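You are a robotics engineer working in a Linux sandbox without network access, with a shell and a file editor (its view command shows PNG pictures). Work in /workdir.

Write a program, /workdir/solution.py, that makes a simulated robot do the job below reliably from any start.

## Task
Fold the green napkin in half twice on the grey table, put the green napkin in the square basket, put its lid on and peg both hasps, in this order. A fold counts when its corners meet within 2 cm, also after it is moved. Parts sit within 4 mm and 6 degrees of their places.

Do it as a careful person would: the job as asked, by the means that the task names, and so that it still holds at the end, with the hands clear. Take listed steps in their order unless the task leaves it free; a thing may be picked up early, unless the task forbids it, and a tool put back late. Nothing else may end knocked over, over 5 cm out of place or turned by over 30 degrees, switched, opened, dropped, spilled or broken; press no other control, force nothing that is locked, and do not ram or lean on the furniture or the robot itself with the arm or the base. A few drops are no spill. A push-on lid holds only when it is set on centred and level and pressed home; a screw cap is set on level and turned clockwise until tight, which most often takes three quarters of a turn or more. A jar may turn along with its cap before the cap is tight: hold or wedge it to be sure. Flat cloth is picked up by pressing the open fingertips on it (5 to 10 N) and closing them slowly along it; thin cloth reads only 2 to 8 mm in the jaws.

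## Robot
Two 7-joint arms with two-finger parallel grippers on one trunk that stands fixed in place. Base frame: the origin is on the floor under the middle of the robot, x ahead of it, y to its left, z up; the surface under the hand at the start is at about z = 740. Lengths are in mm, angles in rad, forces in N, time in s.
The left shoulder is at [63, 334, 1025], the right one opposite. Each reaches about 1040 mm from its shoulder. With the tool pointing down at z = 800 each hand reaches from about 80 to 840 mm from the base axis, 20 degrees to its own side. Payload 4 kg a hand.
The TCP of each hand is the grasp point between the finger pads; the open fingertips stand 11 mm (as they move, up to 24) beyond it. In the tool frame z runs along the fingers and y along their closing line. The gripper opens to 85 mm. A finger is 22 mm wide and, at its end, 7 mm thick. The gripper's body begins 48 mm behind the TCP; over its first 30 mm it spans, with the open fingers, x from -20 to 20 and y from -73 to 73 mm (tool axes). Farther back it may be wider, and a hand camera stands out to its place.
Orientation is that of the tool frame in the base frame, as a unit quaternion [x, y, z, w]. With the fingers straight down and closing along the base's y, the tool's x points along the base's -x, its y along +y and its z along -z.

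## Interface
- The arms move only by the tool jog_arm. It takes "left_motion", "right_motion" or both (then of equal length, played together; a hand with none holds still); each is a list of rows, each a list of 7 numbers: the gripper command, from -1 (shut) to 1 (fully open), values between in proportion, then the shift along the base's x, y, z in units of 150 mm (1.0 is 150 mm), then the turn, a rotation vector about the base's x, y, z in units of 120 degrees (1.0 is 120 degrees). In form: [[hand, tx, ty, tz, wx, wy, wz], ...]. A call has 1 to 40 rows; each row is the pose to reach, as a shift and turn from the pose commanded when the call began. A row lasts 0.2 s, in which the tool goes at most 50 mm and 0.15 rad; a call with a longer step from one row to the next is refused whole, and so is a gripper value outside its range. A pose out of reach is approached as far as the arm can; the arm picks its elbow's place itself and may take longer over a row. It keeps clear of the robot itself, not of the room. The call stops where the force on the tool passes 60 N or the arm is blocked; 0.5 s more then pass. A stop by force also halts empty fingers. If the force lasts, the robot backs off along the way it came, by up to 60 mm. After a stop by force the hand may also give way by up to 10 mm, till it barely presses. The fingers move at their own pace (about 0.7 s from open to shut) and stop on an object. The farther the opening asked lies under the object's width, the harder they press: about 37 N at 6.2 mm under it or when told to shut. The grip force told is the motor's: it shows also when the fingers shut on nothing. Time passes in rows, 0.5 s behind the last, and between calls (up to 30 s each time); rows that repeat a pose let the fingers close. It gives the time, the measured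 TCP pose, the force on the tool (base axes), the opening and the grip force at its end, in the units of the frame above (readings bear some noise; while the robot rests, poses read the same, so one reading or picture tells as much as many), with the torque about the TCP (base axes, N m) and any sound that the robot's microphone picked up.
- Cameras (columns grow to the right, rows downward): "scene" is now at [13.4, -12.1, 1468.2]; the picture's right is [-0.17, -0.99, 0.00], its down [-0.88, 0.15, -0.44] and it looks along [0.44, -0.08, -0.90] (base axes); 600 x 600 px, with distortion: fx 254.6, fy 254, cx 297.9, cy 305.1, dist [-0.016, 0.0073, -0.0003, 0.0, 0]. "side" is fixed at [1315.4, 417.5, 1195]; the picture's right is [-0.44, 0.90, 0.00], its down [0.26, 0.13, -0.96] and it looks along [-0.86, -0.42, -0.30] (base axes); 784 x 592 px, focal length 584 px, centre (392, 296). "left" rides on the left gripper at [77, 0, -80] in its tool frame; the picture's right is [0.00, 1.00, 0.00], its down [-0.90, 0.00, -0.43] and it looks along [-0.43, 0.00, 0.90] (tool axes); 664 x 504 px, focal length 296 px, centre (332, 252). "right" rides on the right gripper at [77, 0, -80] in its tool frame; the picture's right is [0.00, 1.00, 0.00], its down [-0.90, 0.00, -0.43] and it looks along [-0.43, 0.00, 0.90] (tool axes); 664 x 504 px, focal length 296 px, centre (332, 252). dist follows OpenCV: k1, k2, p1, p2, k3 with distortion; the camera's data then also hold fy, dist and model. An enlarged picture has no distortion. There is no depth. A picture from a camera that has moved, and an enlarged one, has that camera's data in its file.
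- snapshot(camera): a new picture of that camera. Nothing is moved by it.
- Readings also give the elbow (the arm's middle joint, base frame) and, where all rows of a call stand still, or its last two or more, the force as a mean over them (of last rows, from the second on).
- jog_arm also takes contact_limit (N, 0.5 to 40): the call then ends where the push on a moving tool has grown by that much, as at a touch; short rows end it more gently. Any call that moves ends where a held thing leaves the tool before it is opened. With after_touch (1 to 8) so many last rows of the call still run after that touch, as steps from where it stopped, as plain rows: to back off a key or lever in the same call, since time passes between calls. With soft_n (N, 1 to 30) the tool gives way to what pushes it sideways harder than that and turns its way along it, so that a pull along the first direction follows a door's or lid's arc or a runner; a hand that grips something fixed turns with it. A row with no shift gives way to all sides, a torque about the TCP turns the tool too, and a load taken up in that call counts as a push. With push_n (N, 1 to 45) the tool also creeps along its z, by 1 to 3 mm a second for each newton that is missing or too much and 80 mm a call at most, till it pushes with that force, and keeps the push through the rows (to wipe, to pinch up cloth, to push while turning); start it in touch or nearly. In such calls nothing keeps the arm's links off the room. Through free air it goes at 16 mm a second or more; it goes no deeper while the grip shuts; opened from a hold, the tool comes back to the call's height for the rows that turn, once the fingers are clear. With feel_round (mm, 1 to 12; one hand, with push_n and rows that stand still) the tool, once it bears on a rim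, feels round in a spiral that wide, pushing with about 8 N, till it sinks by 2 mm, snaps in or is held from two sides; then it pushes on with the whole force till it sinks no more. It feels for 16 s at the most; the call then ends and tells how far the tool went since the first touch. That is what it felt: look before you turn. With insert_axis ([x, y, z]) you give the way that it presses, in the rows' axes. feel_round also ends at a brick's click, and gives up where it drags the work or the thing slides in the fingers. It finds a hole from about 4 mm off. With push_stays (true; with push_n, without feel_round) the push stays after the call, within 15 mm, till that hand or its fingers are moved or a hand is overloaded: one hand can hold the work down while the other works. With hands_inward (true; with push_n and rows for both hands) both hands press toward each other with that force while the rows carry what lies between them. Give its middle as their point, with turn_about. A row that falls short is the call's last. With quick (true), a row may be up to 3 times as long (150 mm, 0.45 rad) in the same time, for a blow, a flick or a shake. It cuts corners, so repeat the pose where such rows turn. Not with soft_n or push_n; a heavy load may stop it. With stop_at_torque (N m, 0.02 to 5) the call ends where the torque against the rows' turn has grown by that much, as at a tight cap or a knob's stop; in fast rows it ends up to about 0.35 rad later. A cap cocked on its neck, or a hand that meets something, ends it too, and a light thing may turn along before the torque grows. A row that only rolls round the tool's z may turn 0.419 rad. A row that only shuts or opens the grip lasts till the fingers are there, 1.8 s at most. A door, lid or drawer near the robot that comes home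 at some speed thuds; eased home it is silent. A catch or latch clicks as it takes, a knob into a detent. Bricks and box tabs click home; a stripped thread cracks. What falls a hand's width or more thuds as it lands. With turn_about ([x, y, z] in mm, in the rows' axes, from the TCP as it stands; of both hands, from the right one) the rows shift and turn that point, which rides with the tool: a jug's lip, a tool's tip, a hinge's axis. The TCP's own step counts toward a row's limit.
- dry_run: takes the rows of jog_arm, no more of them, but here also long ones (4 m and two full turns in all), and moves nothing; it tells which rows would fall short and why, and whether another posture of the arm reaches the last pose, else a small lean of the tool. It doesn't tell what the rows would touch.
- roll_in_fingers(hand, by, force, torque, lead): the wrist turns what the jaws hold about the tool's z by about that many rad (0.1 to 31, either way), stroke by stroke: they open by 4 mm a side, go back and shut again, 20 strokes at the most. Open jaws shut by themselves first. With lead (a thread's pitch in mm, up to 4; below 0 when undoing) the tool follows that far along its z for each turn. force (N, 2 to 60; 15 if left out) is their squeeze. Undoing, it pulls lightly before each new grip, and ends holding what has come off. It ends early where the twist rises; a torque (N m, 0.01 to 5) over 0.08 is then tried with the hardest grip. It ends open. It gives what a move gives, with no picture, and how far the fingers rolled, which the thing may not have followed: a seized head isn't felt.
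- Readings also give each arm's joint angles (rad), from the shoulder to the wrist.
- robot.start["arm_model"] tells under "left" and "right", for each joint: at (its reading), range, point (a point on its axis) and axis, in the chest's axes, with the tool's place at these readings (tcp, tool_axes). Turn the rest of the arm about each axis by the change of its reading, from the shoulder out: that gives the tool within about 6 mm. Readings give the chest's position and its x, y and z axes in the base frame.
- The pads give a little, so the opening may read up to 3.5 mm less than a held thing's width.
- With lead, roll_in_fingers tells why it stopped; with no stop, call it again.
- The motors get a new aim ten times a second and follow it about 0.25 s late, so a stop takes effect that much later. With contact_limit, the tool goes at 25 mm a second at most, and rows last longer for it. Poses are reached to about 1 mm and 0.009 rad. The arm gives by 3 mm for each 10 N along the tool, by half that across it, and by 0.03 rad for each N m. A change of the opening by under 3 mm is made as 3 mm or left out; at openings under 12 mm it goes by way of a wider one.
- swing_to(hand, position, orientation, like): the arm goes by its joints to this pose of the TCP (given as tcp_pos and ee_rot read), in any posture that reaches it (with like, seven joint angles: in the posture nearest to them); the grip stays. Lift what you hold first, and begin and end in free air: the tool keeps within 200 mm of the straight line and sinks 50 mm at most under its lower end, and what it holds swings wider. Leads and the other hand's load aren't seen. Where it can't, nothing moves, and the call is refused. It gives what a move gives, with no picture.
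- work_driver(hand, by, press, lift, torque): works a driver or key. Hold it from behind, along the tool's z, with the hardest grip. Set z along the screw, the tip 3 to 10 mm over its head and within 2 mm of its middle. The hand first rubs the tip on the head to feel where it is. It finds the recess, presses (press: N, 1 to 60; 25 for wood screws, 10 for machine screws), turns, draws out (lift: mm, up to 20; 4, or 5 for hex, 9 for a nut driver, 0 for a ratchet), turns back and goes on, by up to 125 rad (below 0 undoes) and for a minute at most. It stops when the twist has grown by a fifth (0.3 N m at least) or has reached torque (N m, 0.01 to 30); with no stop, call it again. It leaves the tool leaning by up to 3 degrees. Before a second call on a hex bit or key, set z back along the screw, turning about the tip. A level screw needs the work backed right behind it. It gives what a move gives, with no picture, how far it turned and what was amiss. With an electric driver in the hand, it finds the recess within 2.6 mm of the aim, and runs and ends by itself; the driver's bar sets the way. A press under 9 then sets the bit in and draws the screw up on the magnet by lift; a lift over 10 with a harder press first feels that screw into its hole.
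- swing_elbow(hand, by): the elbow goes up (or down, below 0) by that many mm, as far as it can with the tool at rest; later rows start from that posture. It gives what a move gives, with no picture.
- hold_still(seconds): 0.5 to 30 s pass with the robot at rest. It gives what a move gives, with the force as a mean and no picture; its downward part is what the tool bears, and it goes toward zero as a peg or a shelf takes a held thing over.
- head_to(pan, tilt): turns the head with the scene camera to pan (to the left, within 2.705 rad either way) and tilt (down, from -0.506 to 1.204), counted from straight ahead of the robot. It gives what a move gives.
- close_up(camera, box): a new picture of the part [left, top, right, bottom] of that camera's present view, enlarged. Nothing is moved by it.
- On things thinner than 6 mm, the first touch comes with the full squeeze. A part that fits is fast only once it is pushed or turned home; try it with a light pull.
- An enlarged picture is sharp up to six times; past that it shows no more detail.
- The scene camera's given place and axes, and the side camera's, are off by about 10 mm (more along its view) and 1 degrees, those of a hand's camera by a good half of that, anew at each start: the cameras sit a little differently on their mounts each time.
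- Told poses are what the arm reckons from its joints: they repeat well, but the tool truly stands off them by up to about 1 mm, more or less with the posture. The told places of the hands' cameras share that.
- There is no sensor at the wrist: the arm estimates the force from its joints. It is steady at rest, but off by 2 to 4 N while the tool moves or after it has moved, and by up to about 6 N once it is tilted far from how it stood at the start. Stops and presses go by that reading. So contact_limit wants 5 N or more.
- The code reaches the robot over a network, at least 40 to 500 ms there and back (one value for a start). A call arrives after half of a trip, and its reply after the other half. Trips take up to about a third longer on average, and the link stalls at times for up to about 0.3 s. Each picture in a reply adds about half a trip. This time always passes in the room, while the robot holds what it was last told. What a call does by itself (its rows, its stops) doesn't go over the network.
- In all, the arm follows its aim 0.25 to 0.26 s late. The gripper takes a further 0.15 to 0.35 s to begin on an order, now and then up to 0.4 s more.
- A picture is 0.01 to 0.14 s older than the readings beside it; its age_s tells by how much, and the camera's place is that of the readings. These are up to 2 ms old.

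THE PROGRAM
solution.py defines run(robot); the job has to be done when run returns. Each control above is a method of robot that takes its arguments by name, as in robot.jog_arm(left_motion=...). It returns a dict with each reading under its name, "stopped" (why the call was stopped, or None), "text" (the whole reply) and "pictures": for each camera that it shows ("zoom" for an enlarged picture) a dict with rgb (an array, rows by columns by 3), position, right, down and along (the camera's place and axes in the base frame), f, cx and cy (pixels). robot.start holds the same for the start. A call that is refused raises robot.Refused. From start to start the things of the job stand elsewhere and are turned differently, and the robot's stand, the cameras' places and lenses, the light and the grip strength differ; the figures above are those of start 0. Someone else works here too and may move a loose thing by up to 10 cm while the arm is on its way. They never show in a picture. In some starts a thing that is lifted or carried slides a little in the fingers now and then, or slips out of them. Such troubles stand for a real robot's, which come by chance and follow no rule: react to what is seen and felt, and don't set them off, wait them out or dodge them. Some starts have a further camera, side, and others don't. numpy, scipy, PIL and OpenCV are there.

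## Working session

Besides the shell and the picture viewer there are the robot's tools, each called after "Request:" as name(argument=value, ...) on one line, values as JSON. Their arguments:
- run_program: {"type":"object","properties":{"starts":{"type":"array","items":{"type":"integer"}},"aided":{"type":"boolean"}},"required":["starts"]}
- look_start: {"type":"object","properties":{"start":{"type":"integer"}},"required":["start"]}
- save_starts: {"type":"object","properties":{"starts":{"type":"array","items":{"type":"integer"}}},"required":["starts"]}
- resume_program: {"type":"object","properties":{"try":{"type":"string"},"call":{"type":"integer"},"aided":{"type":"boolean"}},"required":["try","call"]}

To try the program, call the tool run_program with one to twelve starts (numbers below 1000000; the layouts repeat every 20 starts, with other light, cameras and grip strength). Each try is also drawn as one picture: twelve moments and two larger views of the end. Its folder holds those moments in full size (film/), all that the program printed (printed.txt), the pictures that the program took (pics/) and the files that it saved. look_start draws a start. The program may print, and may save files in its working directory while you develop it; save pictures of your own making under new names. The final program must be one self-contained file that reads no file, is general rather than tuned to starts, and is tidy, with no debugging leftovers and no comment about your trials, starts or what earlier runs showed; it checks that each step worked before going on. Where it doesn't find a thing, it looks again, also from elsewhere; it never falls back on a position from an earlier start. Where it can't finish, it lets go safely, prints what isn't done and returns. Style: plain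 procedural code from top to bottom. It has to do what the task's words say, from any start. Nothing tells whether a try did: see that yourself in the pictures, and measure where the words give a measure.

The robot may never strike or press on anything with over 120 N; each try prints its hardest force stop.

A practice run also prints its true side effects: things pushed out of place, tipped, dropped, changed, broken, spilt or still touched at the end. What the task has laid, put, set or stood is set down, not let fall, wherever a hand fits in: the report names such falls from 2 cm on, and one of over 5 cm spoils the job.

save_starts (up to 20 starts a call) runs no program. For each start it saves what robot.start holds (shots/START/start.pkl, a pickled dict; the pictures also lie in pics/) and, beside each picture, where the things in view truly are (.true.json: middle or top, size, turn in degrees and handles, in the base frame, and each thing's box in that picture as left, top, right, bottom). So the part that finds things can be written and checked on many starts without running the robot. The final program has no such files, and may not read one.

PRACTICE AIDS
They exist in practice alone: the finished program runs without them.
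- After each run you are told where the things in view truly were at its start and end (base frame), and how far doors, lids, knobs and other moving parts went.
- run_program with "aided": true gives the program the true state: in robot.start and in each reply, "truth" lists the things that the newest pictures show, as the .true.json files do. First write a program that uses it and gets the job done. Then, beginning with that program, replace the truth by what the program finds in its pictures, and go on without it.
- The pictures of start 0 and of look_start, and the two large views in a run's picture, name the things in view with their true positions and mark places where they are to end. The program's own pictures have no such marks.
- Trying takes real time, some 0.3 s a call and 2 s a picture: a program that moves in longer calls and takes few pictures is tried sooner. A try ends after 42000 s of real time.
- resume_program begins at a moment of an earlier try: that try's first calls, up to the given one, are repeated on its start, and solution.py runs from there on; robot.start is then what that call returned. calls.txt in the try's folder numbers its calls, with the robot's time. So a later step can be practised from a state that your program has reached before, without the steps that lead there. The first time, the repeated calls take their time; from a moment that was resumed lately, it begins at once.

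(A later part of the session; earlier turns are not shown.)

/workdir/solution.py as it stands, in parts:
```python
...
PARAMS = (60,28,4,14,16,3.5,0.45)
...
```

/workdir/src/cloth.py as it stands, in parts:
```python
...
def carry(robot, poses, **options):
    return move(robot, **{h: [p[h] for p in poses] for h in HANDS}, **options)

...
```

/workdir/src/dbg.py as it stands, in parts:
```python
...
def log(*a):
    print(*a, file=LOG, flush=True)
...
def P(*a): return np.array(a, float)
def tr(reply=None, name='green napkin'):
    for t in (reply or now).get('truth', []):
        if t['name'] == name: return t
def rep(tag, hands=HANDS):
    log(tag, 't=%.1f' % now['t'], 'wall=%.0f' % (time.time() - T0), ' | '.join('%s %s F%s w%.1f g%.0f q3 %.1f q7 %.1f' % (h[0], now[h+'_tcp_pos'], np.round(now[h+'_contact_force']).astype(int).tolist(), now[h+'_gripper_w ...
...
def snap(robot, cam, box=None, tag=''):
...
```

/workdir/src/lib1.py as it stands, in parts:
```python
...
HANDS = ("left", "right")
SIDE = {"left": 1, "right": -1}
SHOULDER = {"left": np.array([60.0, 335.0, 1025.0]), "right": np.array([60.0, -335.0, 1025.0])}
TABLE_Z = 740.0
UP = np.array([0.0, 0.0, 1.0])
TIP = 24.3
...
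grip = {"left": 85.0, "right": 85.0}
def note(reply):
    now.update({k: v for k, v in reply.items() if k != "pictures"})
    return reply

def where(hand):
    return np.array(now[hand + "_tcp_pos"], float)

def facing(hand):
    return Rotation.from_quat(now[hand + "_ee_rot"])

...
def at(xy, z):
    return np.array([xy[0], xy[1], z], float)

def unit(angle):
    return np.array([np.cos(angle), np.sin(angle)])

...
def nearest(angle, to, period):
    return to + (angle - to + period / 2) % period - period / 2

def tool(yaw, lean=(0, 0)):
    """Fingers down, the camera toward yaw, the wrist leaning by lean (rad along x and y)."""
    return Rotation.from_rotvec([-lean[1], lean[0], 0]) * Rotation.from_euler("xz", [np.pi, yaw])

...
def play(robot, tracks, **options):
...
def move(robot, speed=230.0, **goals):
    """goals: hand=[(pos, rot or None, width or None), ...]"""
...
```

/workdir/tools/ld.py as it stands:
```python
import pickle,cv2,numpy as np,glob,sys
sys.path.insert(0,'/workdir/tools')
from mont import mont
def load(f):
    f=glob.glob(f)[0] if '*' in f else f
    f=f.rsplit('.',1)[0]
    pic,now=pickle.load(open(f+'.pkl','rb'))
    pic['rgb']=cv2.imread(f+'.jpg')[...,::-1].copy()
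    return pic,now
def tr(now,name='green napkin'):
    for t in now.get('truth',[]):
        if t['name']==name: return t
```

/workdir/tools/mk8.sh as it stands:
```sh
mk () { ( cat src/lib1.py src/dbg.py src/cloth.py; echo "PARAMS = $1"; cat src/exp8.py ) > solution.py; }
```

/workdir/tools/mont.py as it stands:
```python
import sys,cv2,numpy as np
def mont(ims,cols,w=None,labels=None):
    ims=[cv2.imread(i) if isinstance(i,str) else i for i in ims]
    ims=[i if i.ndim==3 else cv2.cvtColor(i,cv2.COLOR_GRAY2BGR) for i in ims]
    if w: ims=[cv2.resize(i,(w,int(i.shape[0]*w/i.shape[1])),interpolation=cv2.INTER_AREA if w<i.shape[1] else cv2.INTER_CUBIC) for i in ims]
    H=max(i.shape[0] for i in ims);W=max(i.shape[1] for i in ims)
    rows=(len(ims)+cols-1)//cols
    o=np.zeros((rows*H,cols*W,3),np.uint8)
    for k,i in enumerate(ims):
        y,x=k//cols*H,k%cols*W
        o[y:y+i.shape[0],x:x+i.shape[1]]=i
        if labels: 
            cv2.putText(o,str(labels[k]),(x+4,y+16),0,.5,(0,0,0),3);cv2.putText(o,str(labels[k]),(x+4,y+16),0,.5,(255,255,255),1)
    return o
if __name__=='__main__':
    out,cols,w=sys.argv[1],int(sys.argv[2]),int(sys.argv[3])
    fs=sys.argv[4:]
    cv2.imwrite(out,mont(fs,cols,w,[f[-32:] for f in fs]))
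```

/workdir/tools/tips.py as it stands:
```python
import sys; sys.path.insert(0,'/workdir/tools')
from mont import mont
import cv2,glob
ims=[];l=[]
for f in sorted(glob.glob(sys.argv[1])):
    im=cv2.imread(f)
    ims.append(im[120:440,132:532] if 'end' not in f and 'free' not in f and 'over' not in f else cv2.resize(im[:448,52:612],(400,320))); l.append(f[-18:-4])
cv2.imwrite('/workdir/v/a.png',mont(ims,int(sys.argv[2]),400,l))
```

```bash
cd /workdir; cat > src/exp8.py <<'E'
def corners_log(tag):
    t = tr()
    c = np.array(t['own_corners']); d = np.linalg.norm(c[:, None] - c, axis=2)
    log('##', tag, c.astype(int).tolist(), 'open', t['lies_open'], 'top', t['top_z'], 'dist', np.sort(d[np.triu_indices(4, 1)]).round().astype(int).tolist())
def reach_at(W): return TIP - 57.15 + np.sqrt(57.15 ** 2 - (W / 2 - 5) ** 2)
def pair(middle, span, z, line, lean=(0, 0), splay=0.03):
    poses = {}
    for h in HANDS:
        rot = tool(line + np.pi * (h == "right"), lean + SIDE[h] * splay * unit(line))
        poses[h] = at(middle + SIDE[h] * span / 2 * unit(line), z) - TIP * rot.apply(UP), rot
    return poses
def see(robot, tag):
    rep(tag); snap(robot, 'left', tag=tag); corners_log(tag)
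def gather(robot, middle, span, line, W, plough, floor, splay, shut):
    carry(robot, [{h: p + (W,) for h, p in pair(middle, span, z, line).items()} for z in (810, floor - TIP + reach_at(W) + 4)])
    ws = [W] * 2 + list(np.linspace(W, 14, int((W - 14) / 7) + 1)[1:])
    play(robot, {h: [(where(h) + at(plough, 0) * (W - w) / 2, facing(h), w) for w in ws] for h in HANDS}, push_n=9); rep('PINCH')
    middle = middle + np.array(plough) * (W - 14) / 2
    play(robot, {h: [(where(h) + 10 * UP, facing(h), 18)] for h in HANDS}); see(robot, 'gather')
    carry(robot, [pair(middle, span, TABLE_Z + 7, line, splay=splay)])
    play(robot, {h: [(where(h), facing(h), shut)] for h in HANDS}); see(robot, 'shut')
    return middle
def release(robot, line):
    move(robot, speed=100, **{h: [(None, None, 20), (None,), (where(h) - 45 * facing(h).apply(UP),), (where(h) - 45 * facing(h).apply(UP) + 40 * UP, tool(line + (h == 'right') * np.pi))] for h in HANDS})
def run(robot):
    note(robot.start)
    grip.update(left=50, right=50)
    W, inset, splay, shut, lean, W2, off2 = PARAMS
    log(PARAMS)
    c = P(466.6, 21.7); yaw = -0.0307
    move(robot, left=[(at(c + (90, 130), 950), tool(0))], right=[(at(c + (-90, -130), 950), tool(0.8))])
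    span = 178 - inset - 22; middle = c + (22 - inset) / 2 * unit(yaw)
    gather(robot, middle, span, yaw, W, (0, 0), TABLE_Z, splay, shut)
    end, way, line = P(440, 160), P(0, 1), 0
    carry(robot, [pair(middle, span, 930, yaw), pair(end - 290 * way, span + 1, 925, line)]); see(robot, 'hang')
    carry(robot, [pair(end - back * way, span, z, line, lean * s * way) for back, z, s in ((265, 878, 0), (190, 868, 0.2), (100, 825, 0.6), (0, 753, 1))], speed=200); see(robot, 'laid')
    release(robot, line); see(robot, 'free'); log(tr()['corners'])
    edge = max(p[1] for p in tr()['corners'])
    middle = gather(robot, P(end[0], edge - off2), span, line, W2, -way, TABLE_Z + 4, splay, shut)
    carry(robot, [pair(middle - 60 * way, span, 910, line), pair(end - 175 * way, span, 910, line)]); see(robot, 'hang2')
    carry(robot, [pair(end - (175 - s) * way, span, 740 + z, line, 0.2 * k * way) for s, z, k in ((0, 118, 0), (50, 108, 0.2), (110, 70, 0.5), (175, 12, 1))], speed=200); see(robot, 'laid2')
    release(robot, line)
    move(robot, left=[(P(450, 90, 930),)], right=[(P(380, -200, 960),)])
    see(robot, 'end')
E
. tools/mk8.sh; mk "(60,28,0.25,0,0.45,64,22)"; python3 -c "import solution"; rm -f log.txt
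```

```text
(no output)
```

Request:
resume_program(try="007_start0", call=71, aided=true)

```text
start 0: the program ran to its end; ended at 166 s after 28 calls; force stops 0; side effects: none; picture: runs/020_start0/film.png
truly, at the start (base frame, mm): green napkin middle [549.0, -29.0, 759.0], its own corners [[519.0, -17.0, 741.0], [460.0, -105.0, 741.0], [591.0, -159.0, 741.0], [664.0, 84.0, 741.0]], 33% lying open; grey table top [635.0, -140.0, 740.0], turned -90.0 degrees; square basket top [550.0, -334.0, 745.0], turned -77.0 degrees; plaited basket middle [550.0, -334.0, 770.0], turned -77.0 degrees; plaited lid middle [472.0, 316.0, 759.0], turned -21.0 degrees; basket peg middle [317.0, -258.0, 760.0], turned -106.0 degrees; basket peg middle [328.0, -425.0, 760.0], turned -88.0 degrees; folded blue t-shirt middle [481.0, -605.0, 771.0], turned -89.0 degrees; folded blue t-shirt middle [480.0, -613.0, 750.0], turned -91.0 degrees
truly, at the end (base frame, mm): green napkin middle [425.0, 97.0, 751.0], its own corners [[543.0, 38.0, 741.0], [531.0, 37.0, 742.0], [412.0, 13.0, 742.0], [430.0, 33.0, 741.0]], 26% lying open; grey table top [635.0, -140.0, 740.0], turned -90.0 degrees; square basket top [550.0, -334.0, 745.0], turned -77.0 degrees; plaited basket middle [550.0, -334.0, 770.0], turned -77.0 degrees; plaited lid middle [473.0, 355.0, 759.0], turned -90.0 degrees; basket peg middle [317.0, -258.0, 760.0], turned -106.0 degrees; basket peg middle [328.0, -425.0, 760.0], turned -88.0 degrees
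```

```bash
cd /workdir; cat runs/020_start0/log.txt | grep -v '^    p' | cut -c1-170; python3 tools/tips.py 'runs/020_start0/p*.jpg' 5
```

```text
(60, 28, 0.25, 0, 0.45, 64, 22)
PINCH t=135.3 wall=75 l [530.1, 20.3, 766.3] F[1, -2, 10] w11.3 g3 q3 -0.1 q7 -0.6 | r [400.5, 25.4, 765.7] F[1, -2, 10] w10.3 g3 q3 -0.4 q7 1.8
gather t=136.6 wall=84 l [527.9, 20.0, 770.2] F[2, -5, -1] w18.4 g0 q3 -0.1 q7 -0.6 | r [398.1, 24.5, 769.5] F[0, 0, -2] w17.7 g0 q3 -0.4 q7 1.8
## gather [[558, 176, 742], [545, -142, 741], [541, -148, 741], [556, 177, 741]] open 0.46 top 765.0 dist [2, 7, 318, 319, 324, 325]
shut t=139.0 wall=104 l [533.8, 20.2, 770.5] F[0, -2, 0] w2.1 g37 q3 -0.1 q7 -0.5 | r [393.8, 23.3, 770.5] F[0, 1, -1] w2.3 g36 q3 -0.2 q7 1.5
## shut [[557, 178, 742], [546, -140, 741], [541, -148, 741], [555, 180, 741]] open 0.47 top 767.0 dist [3, 9, 318, 320, 326, 328]
hang t=141.4 wall=133 l [505.2, -130.5, 949.4] F[-2, -3, -1] w2.1 g37 q3 -0.1 q7 -0.8 | r [375.3, -130.3, 949.3] F[0, 0, -1] w2.3 g37 q3 -0.6 q7 2.3
## hang [[534, -111, 766], [525, -122, 767], [454, -103, 741], [456, -57, 741]] open 0.12 top 943.0 dist [14, 46, 78, 84, 98, 98]
laid t=144.4 wall=168 l [503.8, 171.0, 774.6] F[0, -4, -1] w2.1 g37 q3 -0.5 q7 0.1 | r [374.9, 171.9, 775.8] F[-1, -1, 2] w2.8 g36 q3 -0.3 q7 1.9
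## laid [[530, 4, 741], [532, 2, 742], [423, -8, 776], [432, 3, 741]] open 0.27 top 776.0 dist [3, 38, 98, 100, 113, 115]
free t=147.5 wall=190 l [505.6, 190.2, 855.4] F[1, -2, 1] w20.0 g0 q3 -0.1 q7 -0.4 | r [373.3, 191.0, 855.6] F[0, 0, -1] w19.6 g0 q3 -0.5 q7 1.9
## free [[530, 4, 741], [532, 2, 742], [423, -8, 776], [432, 3, 741]] open 0.28 top 776.0 dist [3, 38, 98, 100, 113, 115]
[[532.0, 2.0, 742.0], [532.0, 177.0, 752.0], [365.0, 177.0, 757.0], [319.0, 18.0, 743.0]]
PINCH t=151.6 wall=232 l [505.5, 131.4, 766.3] F[0, -2, 13] w11.5 g4 q3 -0.1 q7 -0.5 | r [377.1, 134.2, 766.7] F[1, 3, 9] w11.3 g5 q3 -0.4 q7 1.8
gather t=152.8 wall=247 l [504.3, 130.6, 770.3] F[0, -3, 1] w18.4 g0 q3 -0.1 q7 -0.5 | r [375.5, 129.7, 769.3] F[0, 0, -1] w18.4 g0 q3 -0.4 q7 1.8
## gather [[528, 3, 741], [523, 1, 741], [420, -17, 776], [428, -4, 741]] open 0.24 top 776.0 dist [5, 38, 95, 100, 110, 115]
shut t=155.6 wall=285 l [510.3, 129.9, 770.6] F[-1, -4, 3] w3.2 g37 q3 -0.2 q7 -0.4 | r [370.3, 129.9, 771.2] F[0, 1, 1] w3.7 g27 q3 -0.2 q7 1.5
## shut [[531, 5, 741], [525, 5, 742], [426, -14, 776], [429, -5, 741]] open 0.23 top 776.0 dist [6, 36, 97, 102, 106, 112]
hang2 t=157.5 wall=323 l [504.7, -15.2, 934.3] F[0, -1, 1] w3.2 g37 q3 -0.1 q7 -0.7 | r [374.7, -14.6, 934.2] F[0, 1, 0] w3.2 g27 q3 -0.5 q7 2.1
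## hang2 [[551, -7, 787], [527, -36, 788], [410, -17, 741], [431, 16, 741]] open 0.1 top 928.0 dist [38, 39, 119, 128, 131, 149]
laid2 t=160.0 wall=371 l [503.6, 164.6, 776.1] F[2, -1, -1] w3.2 g37 q3 -0.3 q7 -0.2 | r [375.5, 165.8, 777.1] F[-1, -1, 4] w3.7 g28 q3 -0.4 q7 1.8
## laid2 [[543, 40, 741], [529, 39, 742], [412, 13, 747], [431, 33, 741]] open 0.23 top 784.0 dist [14, 28, 98, 112, 120, 134]
end t=166.4 wall=420 l [450.9, 90.0, 930.3] F[0, -3, 0] w20.0 g0 q3 -0.2 q7 -0.6 | r [380.9, -199.3, 959.6] F[-1, -1, -2] w19.6 g0 q3 -0.6 q7 2.6
## end [[543, 38, 741], [531, 37, 742], [412, 13, 742], [430, 33, 741]] open 0.26 top 782.0 dist [12, 27, 101, 113, 121, 133]
```

View /workdir/v/a.png

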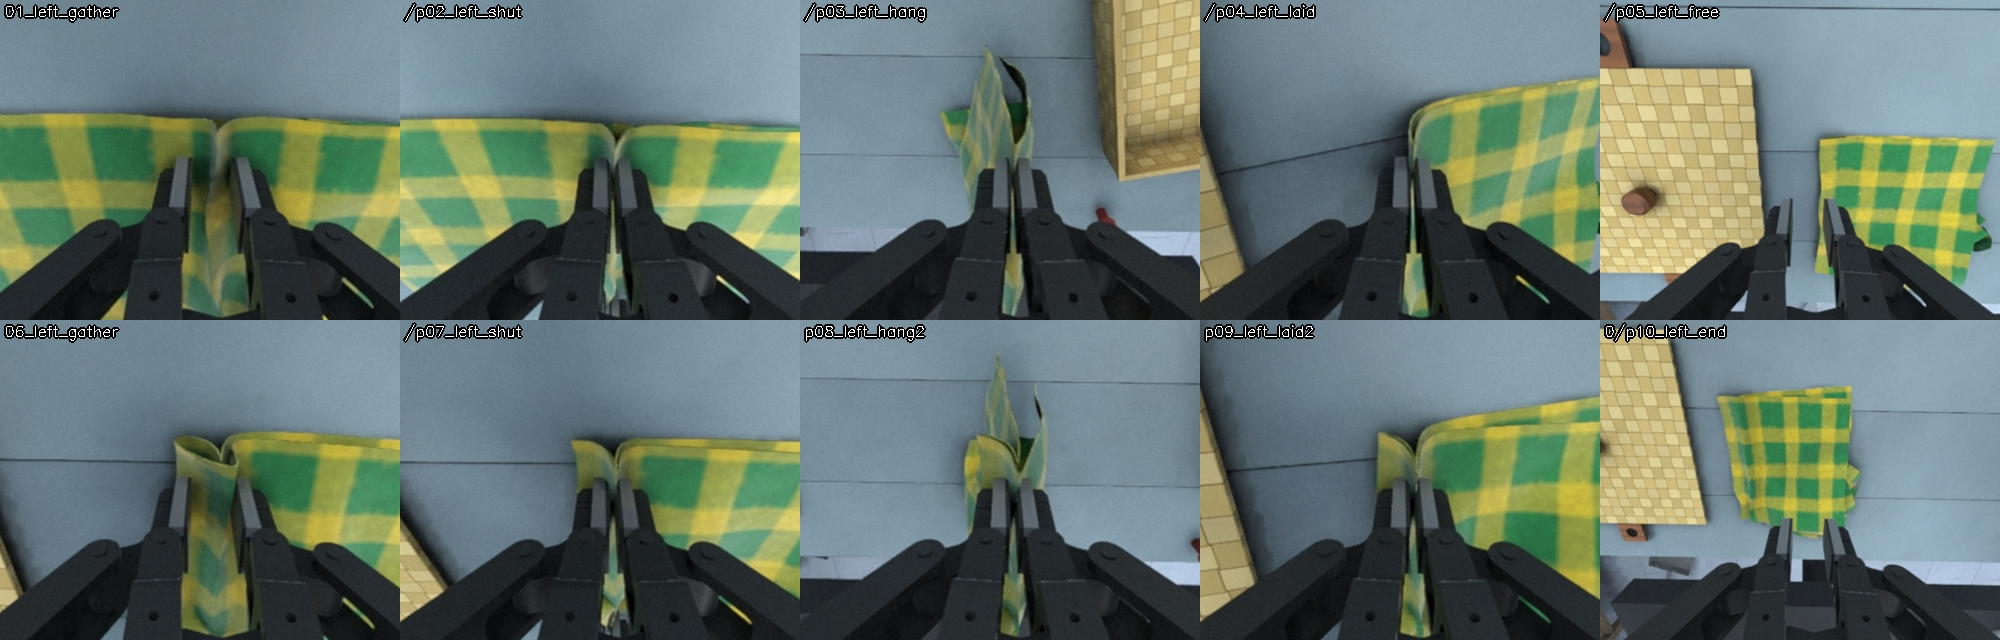

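```bash
cd /workdir; sed -i 's/ws = \[W\] \* 2 + list/ws = [W] * 5 + list/; s/pair(middle, span, TABLE_Z + 7, line, splay=splay)/pair(middle, span, TABLE_Z + 6, line, splay=splay)/' src/exp8.py; . tools/mk8.sh; mk "(72,28,0.2,0,0.45,74,24)"; python3 -c "import solution"; rm -f log.txt
```

```text
(no output)
```

Request:
resume_program(try="007_start0", call=71, aided=true)

```text
start 0: the program ran to its end; ended at 171 s after 28 calls; force stops 0; side effects: none; picture: runs/021_start0/film.png
truly, at the start (base frame, mm): green napkin middle [549.0, -29.0, 759.0], its own corners [[519.0, -17.0, 741.0], [460.0, -105.0, 741.0], [591.0, -159.0, 741.0], [664.0, 84.0, 741.0]], 33% lying open; grey table top [635.0, -140.0, 740.0], turned -90.0 degrees; square basket top [550.0, -334.0, 745.0], turned -77.0 degrees; plaited basket middle [550.0, -334.0, 770.0], turned -77.0 degrees; plaited lid middle [472.0, 316.0, 759.0], turned -21.0 degrees; basket peg middle [317.0, -258.0, 760.0], turned -106.0 degrees; basket peg middle [328.0, -425.0, 760.0], turned -88.0 degrees; folded blue t-shirt middle [481.0, -605.0, 771.0], turned -89.0 degrees; folded blue t-shirt middle [480.0, -613.0, 750.0], turned -91.0 degrees
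truly, at the end (base frame, mm): green napkin middle [446.0, 113.0, 744.0], its own corners [[536.0, 35.0, 741.0], [526.0, 33.0, 745.0], [498.0, 6.0, 741.0], [535.0, 36.0, 747.0]], 27% lying open; grey table top [635.0, -140.0, 740.0], turned -90.0 degrees; square basket top [550.0, -334.0, 745.0], turned -77.0 degrees; plaited basket middle [550.0, -334.0, 770.0], turned -77.0 degrees; plaited lid middle [473.0, 355.0, 759.0], turned -90.0 degrees; basket peg middle [317.0, -258.0, 760.0], turned -106.0 degrees; basket peg middle [328.0, -425.0, 760.0], turned -88.0 degrees
```

```bash
cd /workdir; cat runs/021_start0/log.txt | grep -v '^    p' | cut -c1-170; python3 tools/tips.py 'runs/021_start0/p*.jpg' 5
```

```text
(72, 28, 0.2, 0, 0.45, 74, 24)
PINCH t=136.0 wall=90 l [529.4, 19.6, 766.3] F[0, -3, 9] w11.3 g2 q3 -0.1 q7 -0.6 | r [400.8, 25.2, 765.9] F[2, 0, 8] w11.5 g3 q3 -0.4 q7 1.8
gather t=137.3 wall=106 l [527.7, 20.4, 770.2] F[0, -3, 0] w17.9 g0 q3 -0.1 q7 -0.6 | r [398.7, 23.9, 770.0] F[0, -1, 0] w17.7 g0 q3 -0.4 q7 1.8
## gather [[558, 167, 742], [550, -129, 741], [549, -131, 741], [556, 168, 741]] open 0.43 top 776.0 dist [2, 2, 296, 297, 298, 299]
shut t=140.1 wall=145 l [532.5, 19.9, 770.4] F[0, -4, 0] w2.8 g37 q3 -0.1 q7 -0.5 | r [395.1, 24.0, 769.6] F[1, 1, 0] w3.7 g29 q3 -0.3 q7 1.6
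## shut [[558, 161, 741], [553, -114, 741], [550, -120, 741], [556, 162, 741]] open 0.4 top 775.0 dist [2, 7, 275, 276, 281, 282]
hang t=142.6 wall=185 l [504.8, -129.8, 948.3] F[-1, -4, -1] w2.8 g36 q3 -0.1 q7 -0.8 | r [374.0, -130.1, 949.5] F[0, 0, -1] w3.7 g29 q3 -0.6 q7 2.3
## hang [[532, -138, 788], [528, -161, 782], [496, -154, 749], [524, -158, 787]] open 0.07 top 955.0 dist [7, 22, 24, 46, 47, 55]
laid t=145.6 wall=241 l [504.6, 169.6, 777.0] F[-1, -4, 4] w2.8 g37 q3 -0.5 q7 0.1 | r [375.6, 170.6, 775.3] F[0, -1, 2] w3.7 g30 q3 -0.3 q7 1.9
## laid [[534, 31, 741], [532, 17, 745], [501, -14, 741], [531, 25, 744]] open 0.25 top 783.0 dist [7, 8, 15, 44, 49, 56]
free t=148.7 wall=268 l [507.1, 189.9, 855.9] F[2, -4, 1] w19.6 g0 q3 -0.1 q7 -0.4 | r [374.9, 190.8, 855.4] F[-1, 0, -1] w19.6 g0 q3 -0.5 q7 1.9
## free [[534, 31, 741], [532, 17, 745], [501, -14, 741], [531, 25, 744]] open 0.27 top 762.0 dist [7, 8, 15, 44, 49, 56]
[[526.0, 188.0, 745.0], [356.0, 184.0, 747.0], [344.0, 18.0, 742.0], [501.0, -14.0, 741.0]]
PINCH t=153.8 wall=315 l [505.7, 135.2, 767.1] F[-2, -1, 13] w14.5 g4 q3 -0.1 q7 -0.5 | r [377.9, 138.5, 766.3] F[1, 3, 10] w7.6 g10 q3 -0.5 q7 1.8
gather t=155.1 wall=331 l [503.7, 134.5, 769.4] F[0, -4, 1] w18.4 g0 q3 -0.1 q7 -0.5 | r [374.8, 134.2, 766.6] F[0, 1, 0] w18.4 g0 q3 -0.5 q7 1.8
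## gather [[534, 26, 741], [526, 9, 745], [502, -19, 741], [530, 20, 745]] open 0.22 top 775.0 dist [8, 12, 19, 37, 48, 55]
shut t=158.3 wall=370 l [508.2, 133.8, 770.2] F[-1, -3, 0] w8.1 g35 q3 -0.2 q7 -0.4 | r [371.1, 133.6, 770.3] F[2, 0, -1] w3.2 g37 q3 -0.3 q7 1.6
## shut [[533, 21, 741], [521, 7, 745], [496, -20, 741], [529, 15, 747]] open 0.21 top 779.0 dist [9, 11, 19, 37, 48, 55]
hang2 t=160.9 wall=407 l [505.8, -14.0, 933.9] F[0, -5, 0] w8.1 g34 q3 -0.1 q7 -0.7 | r [375.6, -12.7, 934.1] F[0, 0, -1] w3.2 g36 q3 -0.6 q7 2.0
## hang2 [[535, -8, 783], [528, -16, 787], [500, 4, 755], [532, -19, 786]] open 0.06 top 940.0 dist [5, 11, 12, 46, 47, 50]
laid2 t=164.1 wall=452 l [505.0, 163.3, 776.0] F[2, -3, 0] w7.6 g34 q3 -0.3 q7 -0.2 | r [375.5, 162.8, 775.6] F[0, -1, 0] w3.2 g36 q3 -0.4 q7 1.8
## laid2 [[536, 36, 741], [527, 33, 745], [498, 7, 741], [535, 37, 747]] open 0.22 top 781.0 dist [6, 9, 10, 39, 48, 48]
end t=170.4 wall=488 l [450.3, 89.3, 930.1] F[0, -2, 1] w19.6 g0 q3 -0.2 q7 -0.6 | r [380.2, -199.8, 959.5] F[1, -1, -1] w20.0 g0 q3 -0.6 q7 2.6
## end [[536, 35, 741], [526, 33, 745], [498, 6, 741], [535, 36, 747]] open 0.27 top 774.0 dist [6, 10, 11, 39, 48, 48]
```

View /workdir/v/a.png

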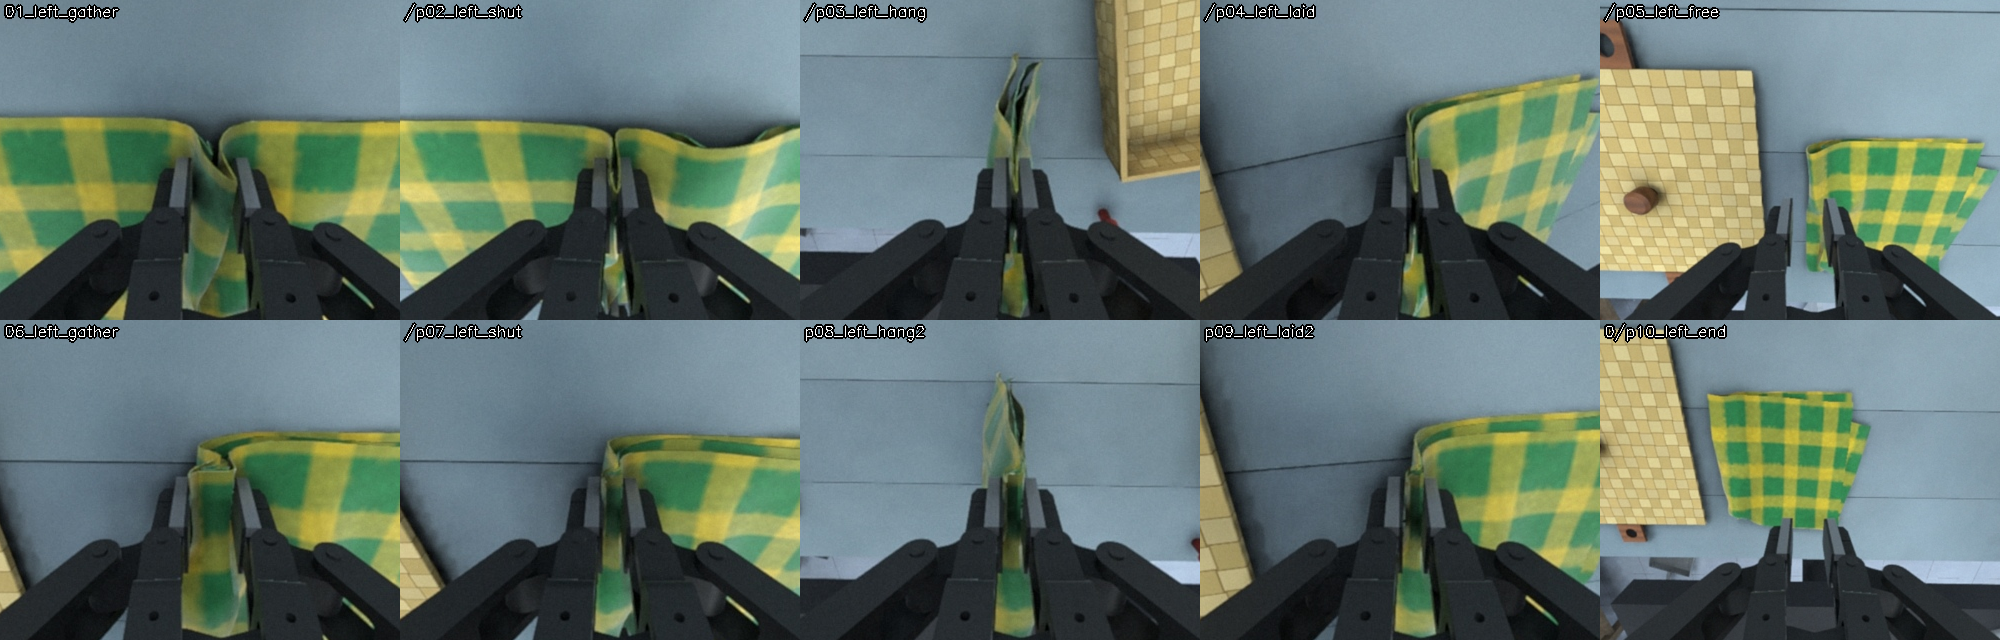

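```bash
cd /workdir; ROWS=1 python3 tools/sv.py v/a.png 007 "top" 5 300 1 3 4 6 8 10; grep -h "FLAT\|spots" runs/007_start{1,3}/log.txt | cut -c1-200
```

```text
spots {'left': (array([639.62843892, 143.57235296]), np.float64(0.8880000000000003)), 'right': (array([653.71180793,  -8.6276434 ]), np.float64(-0.5460000000000003))}
FLAT stray 23.9 [278. 299.] area 0.57 [[517.0, 273.0], [561.0, -1.0]]
spots {'left': (array([498.39109225, 242.73995165]), np.float64(1.5720000000000005)), 'right': (array([528.43621886,   2.47083537]), np.float64(-1.0590000000000004))}
FLAT stray 31.7 [330. 311.] area 0.72 [[608.0, 200.0], [598.0, -130.0]]
spots {'left': (array([575.52257457, 185.85782834]), np.float64(1.4010000000000005)), 'right': (array([575.98972619, -84.66579972]), np.float64(-0.3750000000000002))}
FLAT stray 18.2 [349. 341.] area 0.79 [[620.0, 228.0], [598.0, -120.0]]
spots {'left': (array([579.10710627, 213.75601113]), np.float64(1.5720000000000005)), 'right': (array([575.65901447, -78.34650115]), np.float64(-0.3750000000000002))}
FLAT stray 22.0 [354. 315.] area 0.68 [[614.0, 214.0], [538.0, -132.0]]
spots {'left': (array([598.80585716, 150.96043573]), np.float64(0.7170000000000003)), 'right': (array([600.70003498, -25.84605439]), np.float64(-0.7170000000000003))}
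FLAT stray 69.9 [371. 239.] area 0.47 [[442.0, 245.0], [630.0, -75.0]]
spots {'left': (array([445.23874449, 210.56929753]), np.float64(0.5460000000000003)), 'right': (array([535.25048747, -24.21163814]), np.float64(-1.9140000000000006))}
FLAT stray 13.9 [353. 346.] area 0.80 [[590.0, 245.0], [619.0, -107.0]]
spots {'left': (array([558.00764165, 217.74734936]), np.float64(1.2300000000000004)), 'right': (array([576.42234016, -88.00636941]), np.float64(-1.5720000000000005))}
FLAT stray 4.9 [345. 351.] area 0.85 [[614.0, 255.0], [619.0, -90.0]]
spots {'left': (array([575.77982723, 239.33015351]), np.float64(1.7430000000000008)), 'right': (array([581.24076244, -74.60798678]), np.float64(-1.4010000000000005))}
FLAT stray 8.4 [347. 356.] area 0.79 [[587.0, 256.0], [641.0, -86.0]]
```

View /workdir/v/a.png

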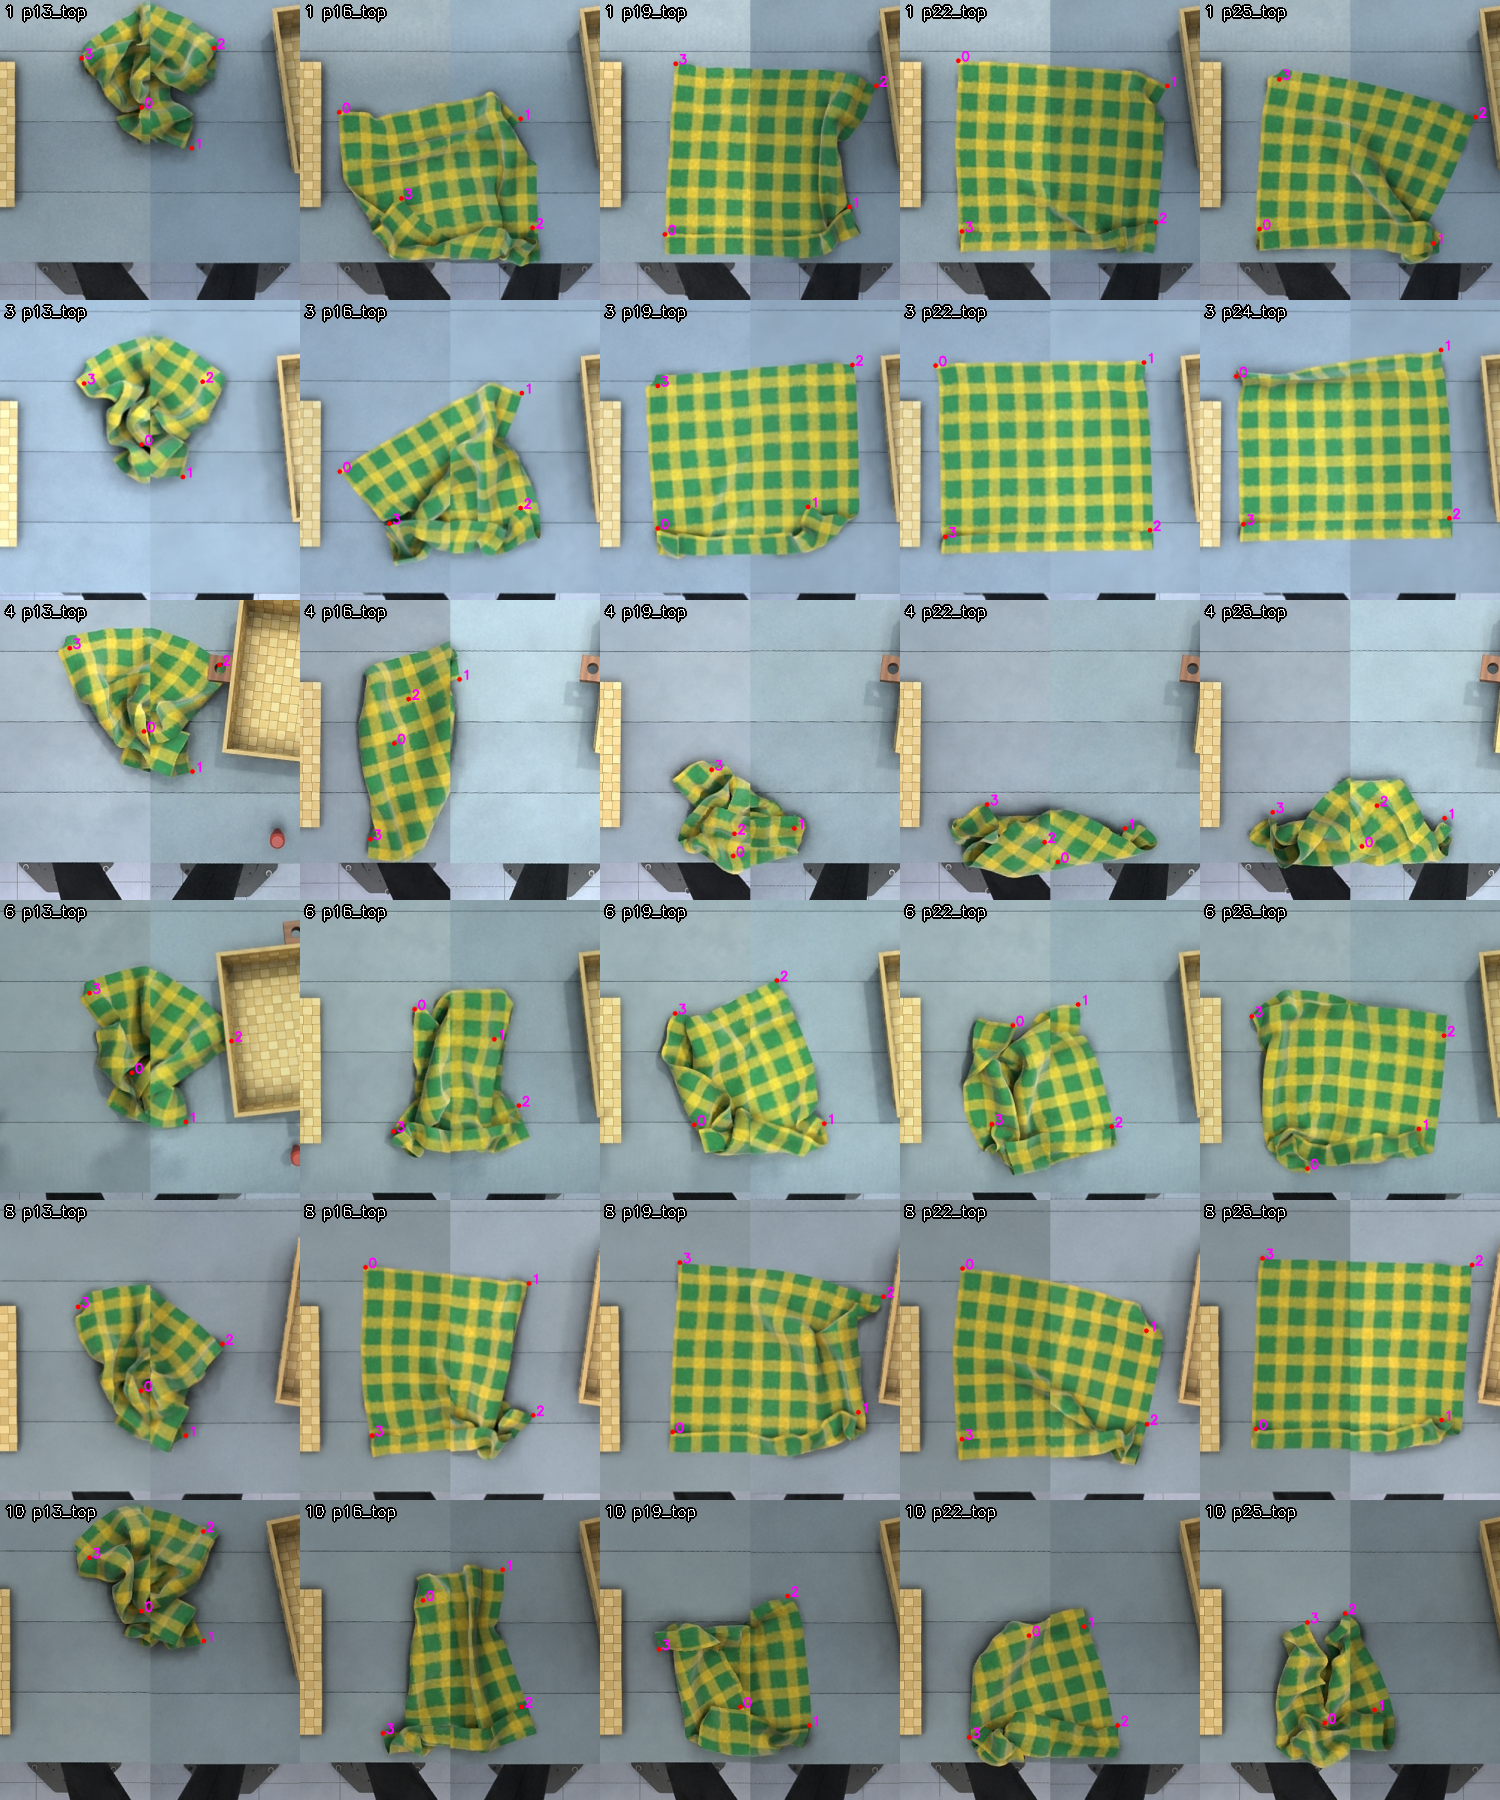

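```bash
cd /workdir; python3 - <<'E'
import json,numpy as np
exec(open('src/lib1.py').read())
def need(tip,S=SHOULDER['left']):
    d=(S-tip)[:2]; d/=np.linalg.norm(d)
    for a in np.arange(0,1.3,.02):
        w=tip+334*np.r_[d*np.sin(a),np.cos(a)]
        if np.linalg.norm(w-S)<722: return a
for k in range(20):
    T=json.load(open(f'shots/{k}/pics/000_scene.true.json'))['things']
    g=lambda n:[t for t in T if t['name']==n]
    b=g('plaited basket')[0]; c=np.array(b['centre'][:2]); y=np.radians(b['yaw']); ps=nearest(y,0,np.pi/2)
    e,n=unit(ps),unit(ps+np.pi/2)
    tab=g('grey table')[0]['top']
    tabs='x' if abs(np.cos(y+np.pi/2))>.7 else 'y'
    ext=max((c+a*118*e+118*n)[1] for a in(1,-1)); 
    if tabs=='y': ext=max(ext,(c+152*n)[1]+8)
    pegs=[t['centre'][:2] for t in g('basket peg')]
    lane=max([ext]+[p[1]+30 for p in pegs])+215
    print(k,c,'psi %.2f'%ps,tabs,'near %d left %d'%(tab[0]-345,tab[1]+670),'ext %d'%ext,'lane %d'%lane,pegs,'lean -x: %.2f %.2f  +x: %.2f %.2f'%(need(at(c+87*e+64*n,895)),need(at(c-55*e+64*n,757)),need(at(c-87*e+64*n,895)),need(at(c+55*e+64*n,757))),[t['name'] for t in T if t['name'] not in('green napkin','grey table','square basket','plaited basket','plaited lid','basket peg')][:1])
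E
```

```text
0 [ 550. -334.] psi 0.23 x near 290 left 530 ext -192 lane 22 [[317.0, -258.0], [328.0, -425.0]] lean -x: 0.36 0.10  +x: 0.14 0.24 ['folded blue t-shirt']
1 [ 571. -274.] psi 0.14 x near 290 left 580 ext -140 lane 74 [[336.0, -244.0], [335.0, -392.0]] lean -x: 0.30 0.00  +x: 0.02 0.18 ['folded blue t-shirt']
2 [ 474. -359.] psi -0.03 y near 240 left 480 ext -199 lane 15 [[293.0, -307.0], [299.0, -487.0]] lean -x: 0.34 0.02  +x: 0.06 0.22 ['folded blue t-shirt']
3 [ 500. -276.] psi 0.10 x near 240 left 580 ext -146 lane 68 [[278.0, -239.0], [301.0, -356.0]] lean -x: 0.18 0.00  +x: 0.00 0.04 ['folded blue t-shirt']
4 [ 572. -274.] psi -0.12 y near 290 left 580 ext -115 lane 99 [[333.0, -222.0], [326.0, -348.0]] lean -x: 0.38 0.00  +x: 0.00 0.24 ['folded blue t-shirt']
5 [ 611. -371.] psi -0.09 x near 340 left 480 ext -243 lane -28 [[406.0, -317.0], [367.0, -447.0]] lean -x: 0.68 0.28  +x: 0.30 0.54 ['folded blue t-shirt']
6 [ 506. -314.] psi 0.10 x near 240 left 530 ext -184 lane 30 [[306.0, -303.0], [287.0, -444.0]] lean -x: 0.26 0.00  +x: 0.00 0.14 ['folded blue t-shirt']
7 [ 497. -365.] psi -0.03 y near 240 left 480 ext -205 lane 9 [[310.0, -307.0], [286.0, -498.0]] lean -x: 0.40 0.08  +x: 0.10 0.28 ['folded blue t-shirt']
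8 [ 498. -323.] psi -0.14 x near 240 left 530 ext -189 lane 25 [[292.0, -280.0], [281.0, -406.0]] lean -x: 0.34 0.00  +x: 0.00 0.20 ['folded blue t-shirt']
9 [ 577. -287.] psi 0.05 x near 290 left 580 ext -162 lane 52 [[343.0, -225.0], [358.0, -392.0]] lean -x: 0.38 0.02  +x: 0.06 0.24 ['folded blue t-shirt']
10 [ 564. -326.] psi 0.21 x near 290 left 530 ext -186 lane 28 [[340.0, -286.0], [325.0, -434.0]] lean -x: 0.38 0.10  +x: 0.14 0.26 ['folded blue t-shirt']
11 [ 527. -251.] psi 0.37 x near 240 left 580 ext -98 lane 116 [[292.0, -243.0], [286.0, -364.0]] lean -x: 0.10 0.00  +x: 0.00 0.00 ['folded blue t-shirt']
12 [ 615. -208.] psi -0.23 x near 340 left 630 ext -66 lane 148 [[407.0, -184.0], [406.0, -340.0]] lean -x: 0.40 0.00  +x: 0.00 0.24 ['folded blue t-shirt']
13 [ 584. -287.] psi -0.12 x near 290 left 580 ext -155 lane 59 [[350.0, -252.0], [339.0, -385.0]] lean -x: 0.44 0.04  +x: 0.06 0.30 ['folded blue t-shirt']
14 [ 574. -292.] psi 0.19 y near 290 left 530 ext -134 lane 80 [[361.0, -279.0], [326.0, -399.0]] lean -x: 0.34 0.04  +x: 0.08 0.20 ['folded blue t-shirt']
15 [ 472. -259.] psi -0.17 y near 240 left 580 ext -101 lane 113 [[274.0, -224.0], [296.0, -369.0]] lean -x: 0.16 0.00  +x: 0.00 0.02 ['folded blue t-shirt']
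16 [ 528. -202.] psi -0.03 x near 240 left 680 ext -79 lane 135 [[319.0, -142.0], [279.0, -260.0]] lean -x: 0.12 0.00  +x: 0.00 0.00 ['folded blue t-shirt']
17 [ 477. -249.] psi -0.12 x near 190 left 630 ext -117 lane 97 [[222.0, -201.0], [221.0, -326.0]] lean -x: 0.14 0.00  +x: 0.00 0.00 ['folded blue t-shirt']
18 [ 570. -264.] psi -0.02 x near 290 left 630 ext -143 lane 77 [[352.0, -168.0], [322.0, -309.0]] lean -x: 0.34 0.00  +x: 0.00 0.20 ['folded blue t-shirt']
19 [ 564. -446.] psi -0.14 x near 290 left 430 ext -312 lane -97 [[319.0, -372.0], [364.0, -504.0]] lean -x: 0.78 0.40  +x: 0.40 0.64 ['folded blue t-shirt']
```

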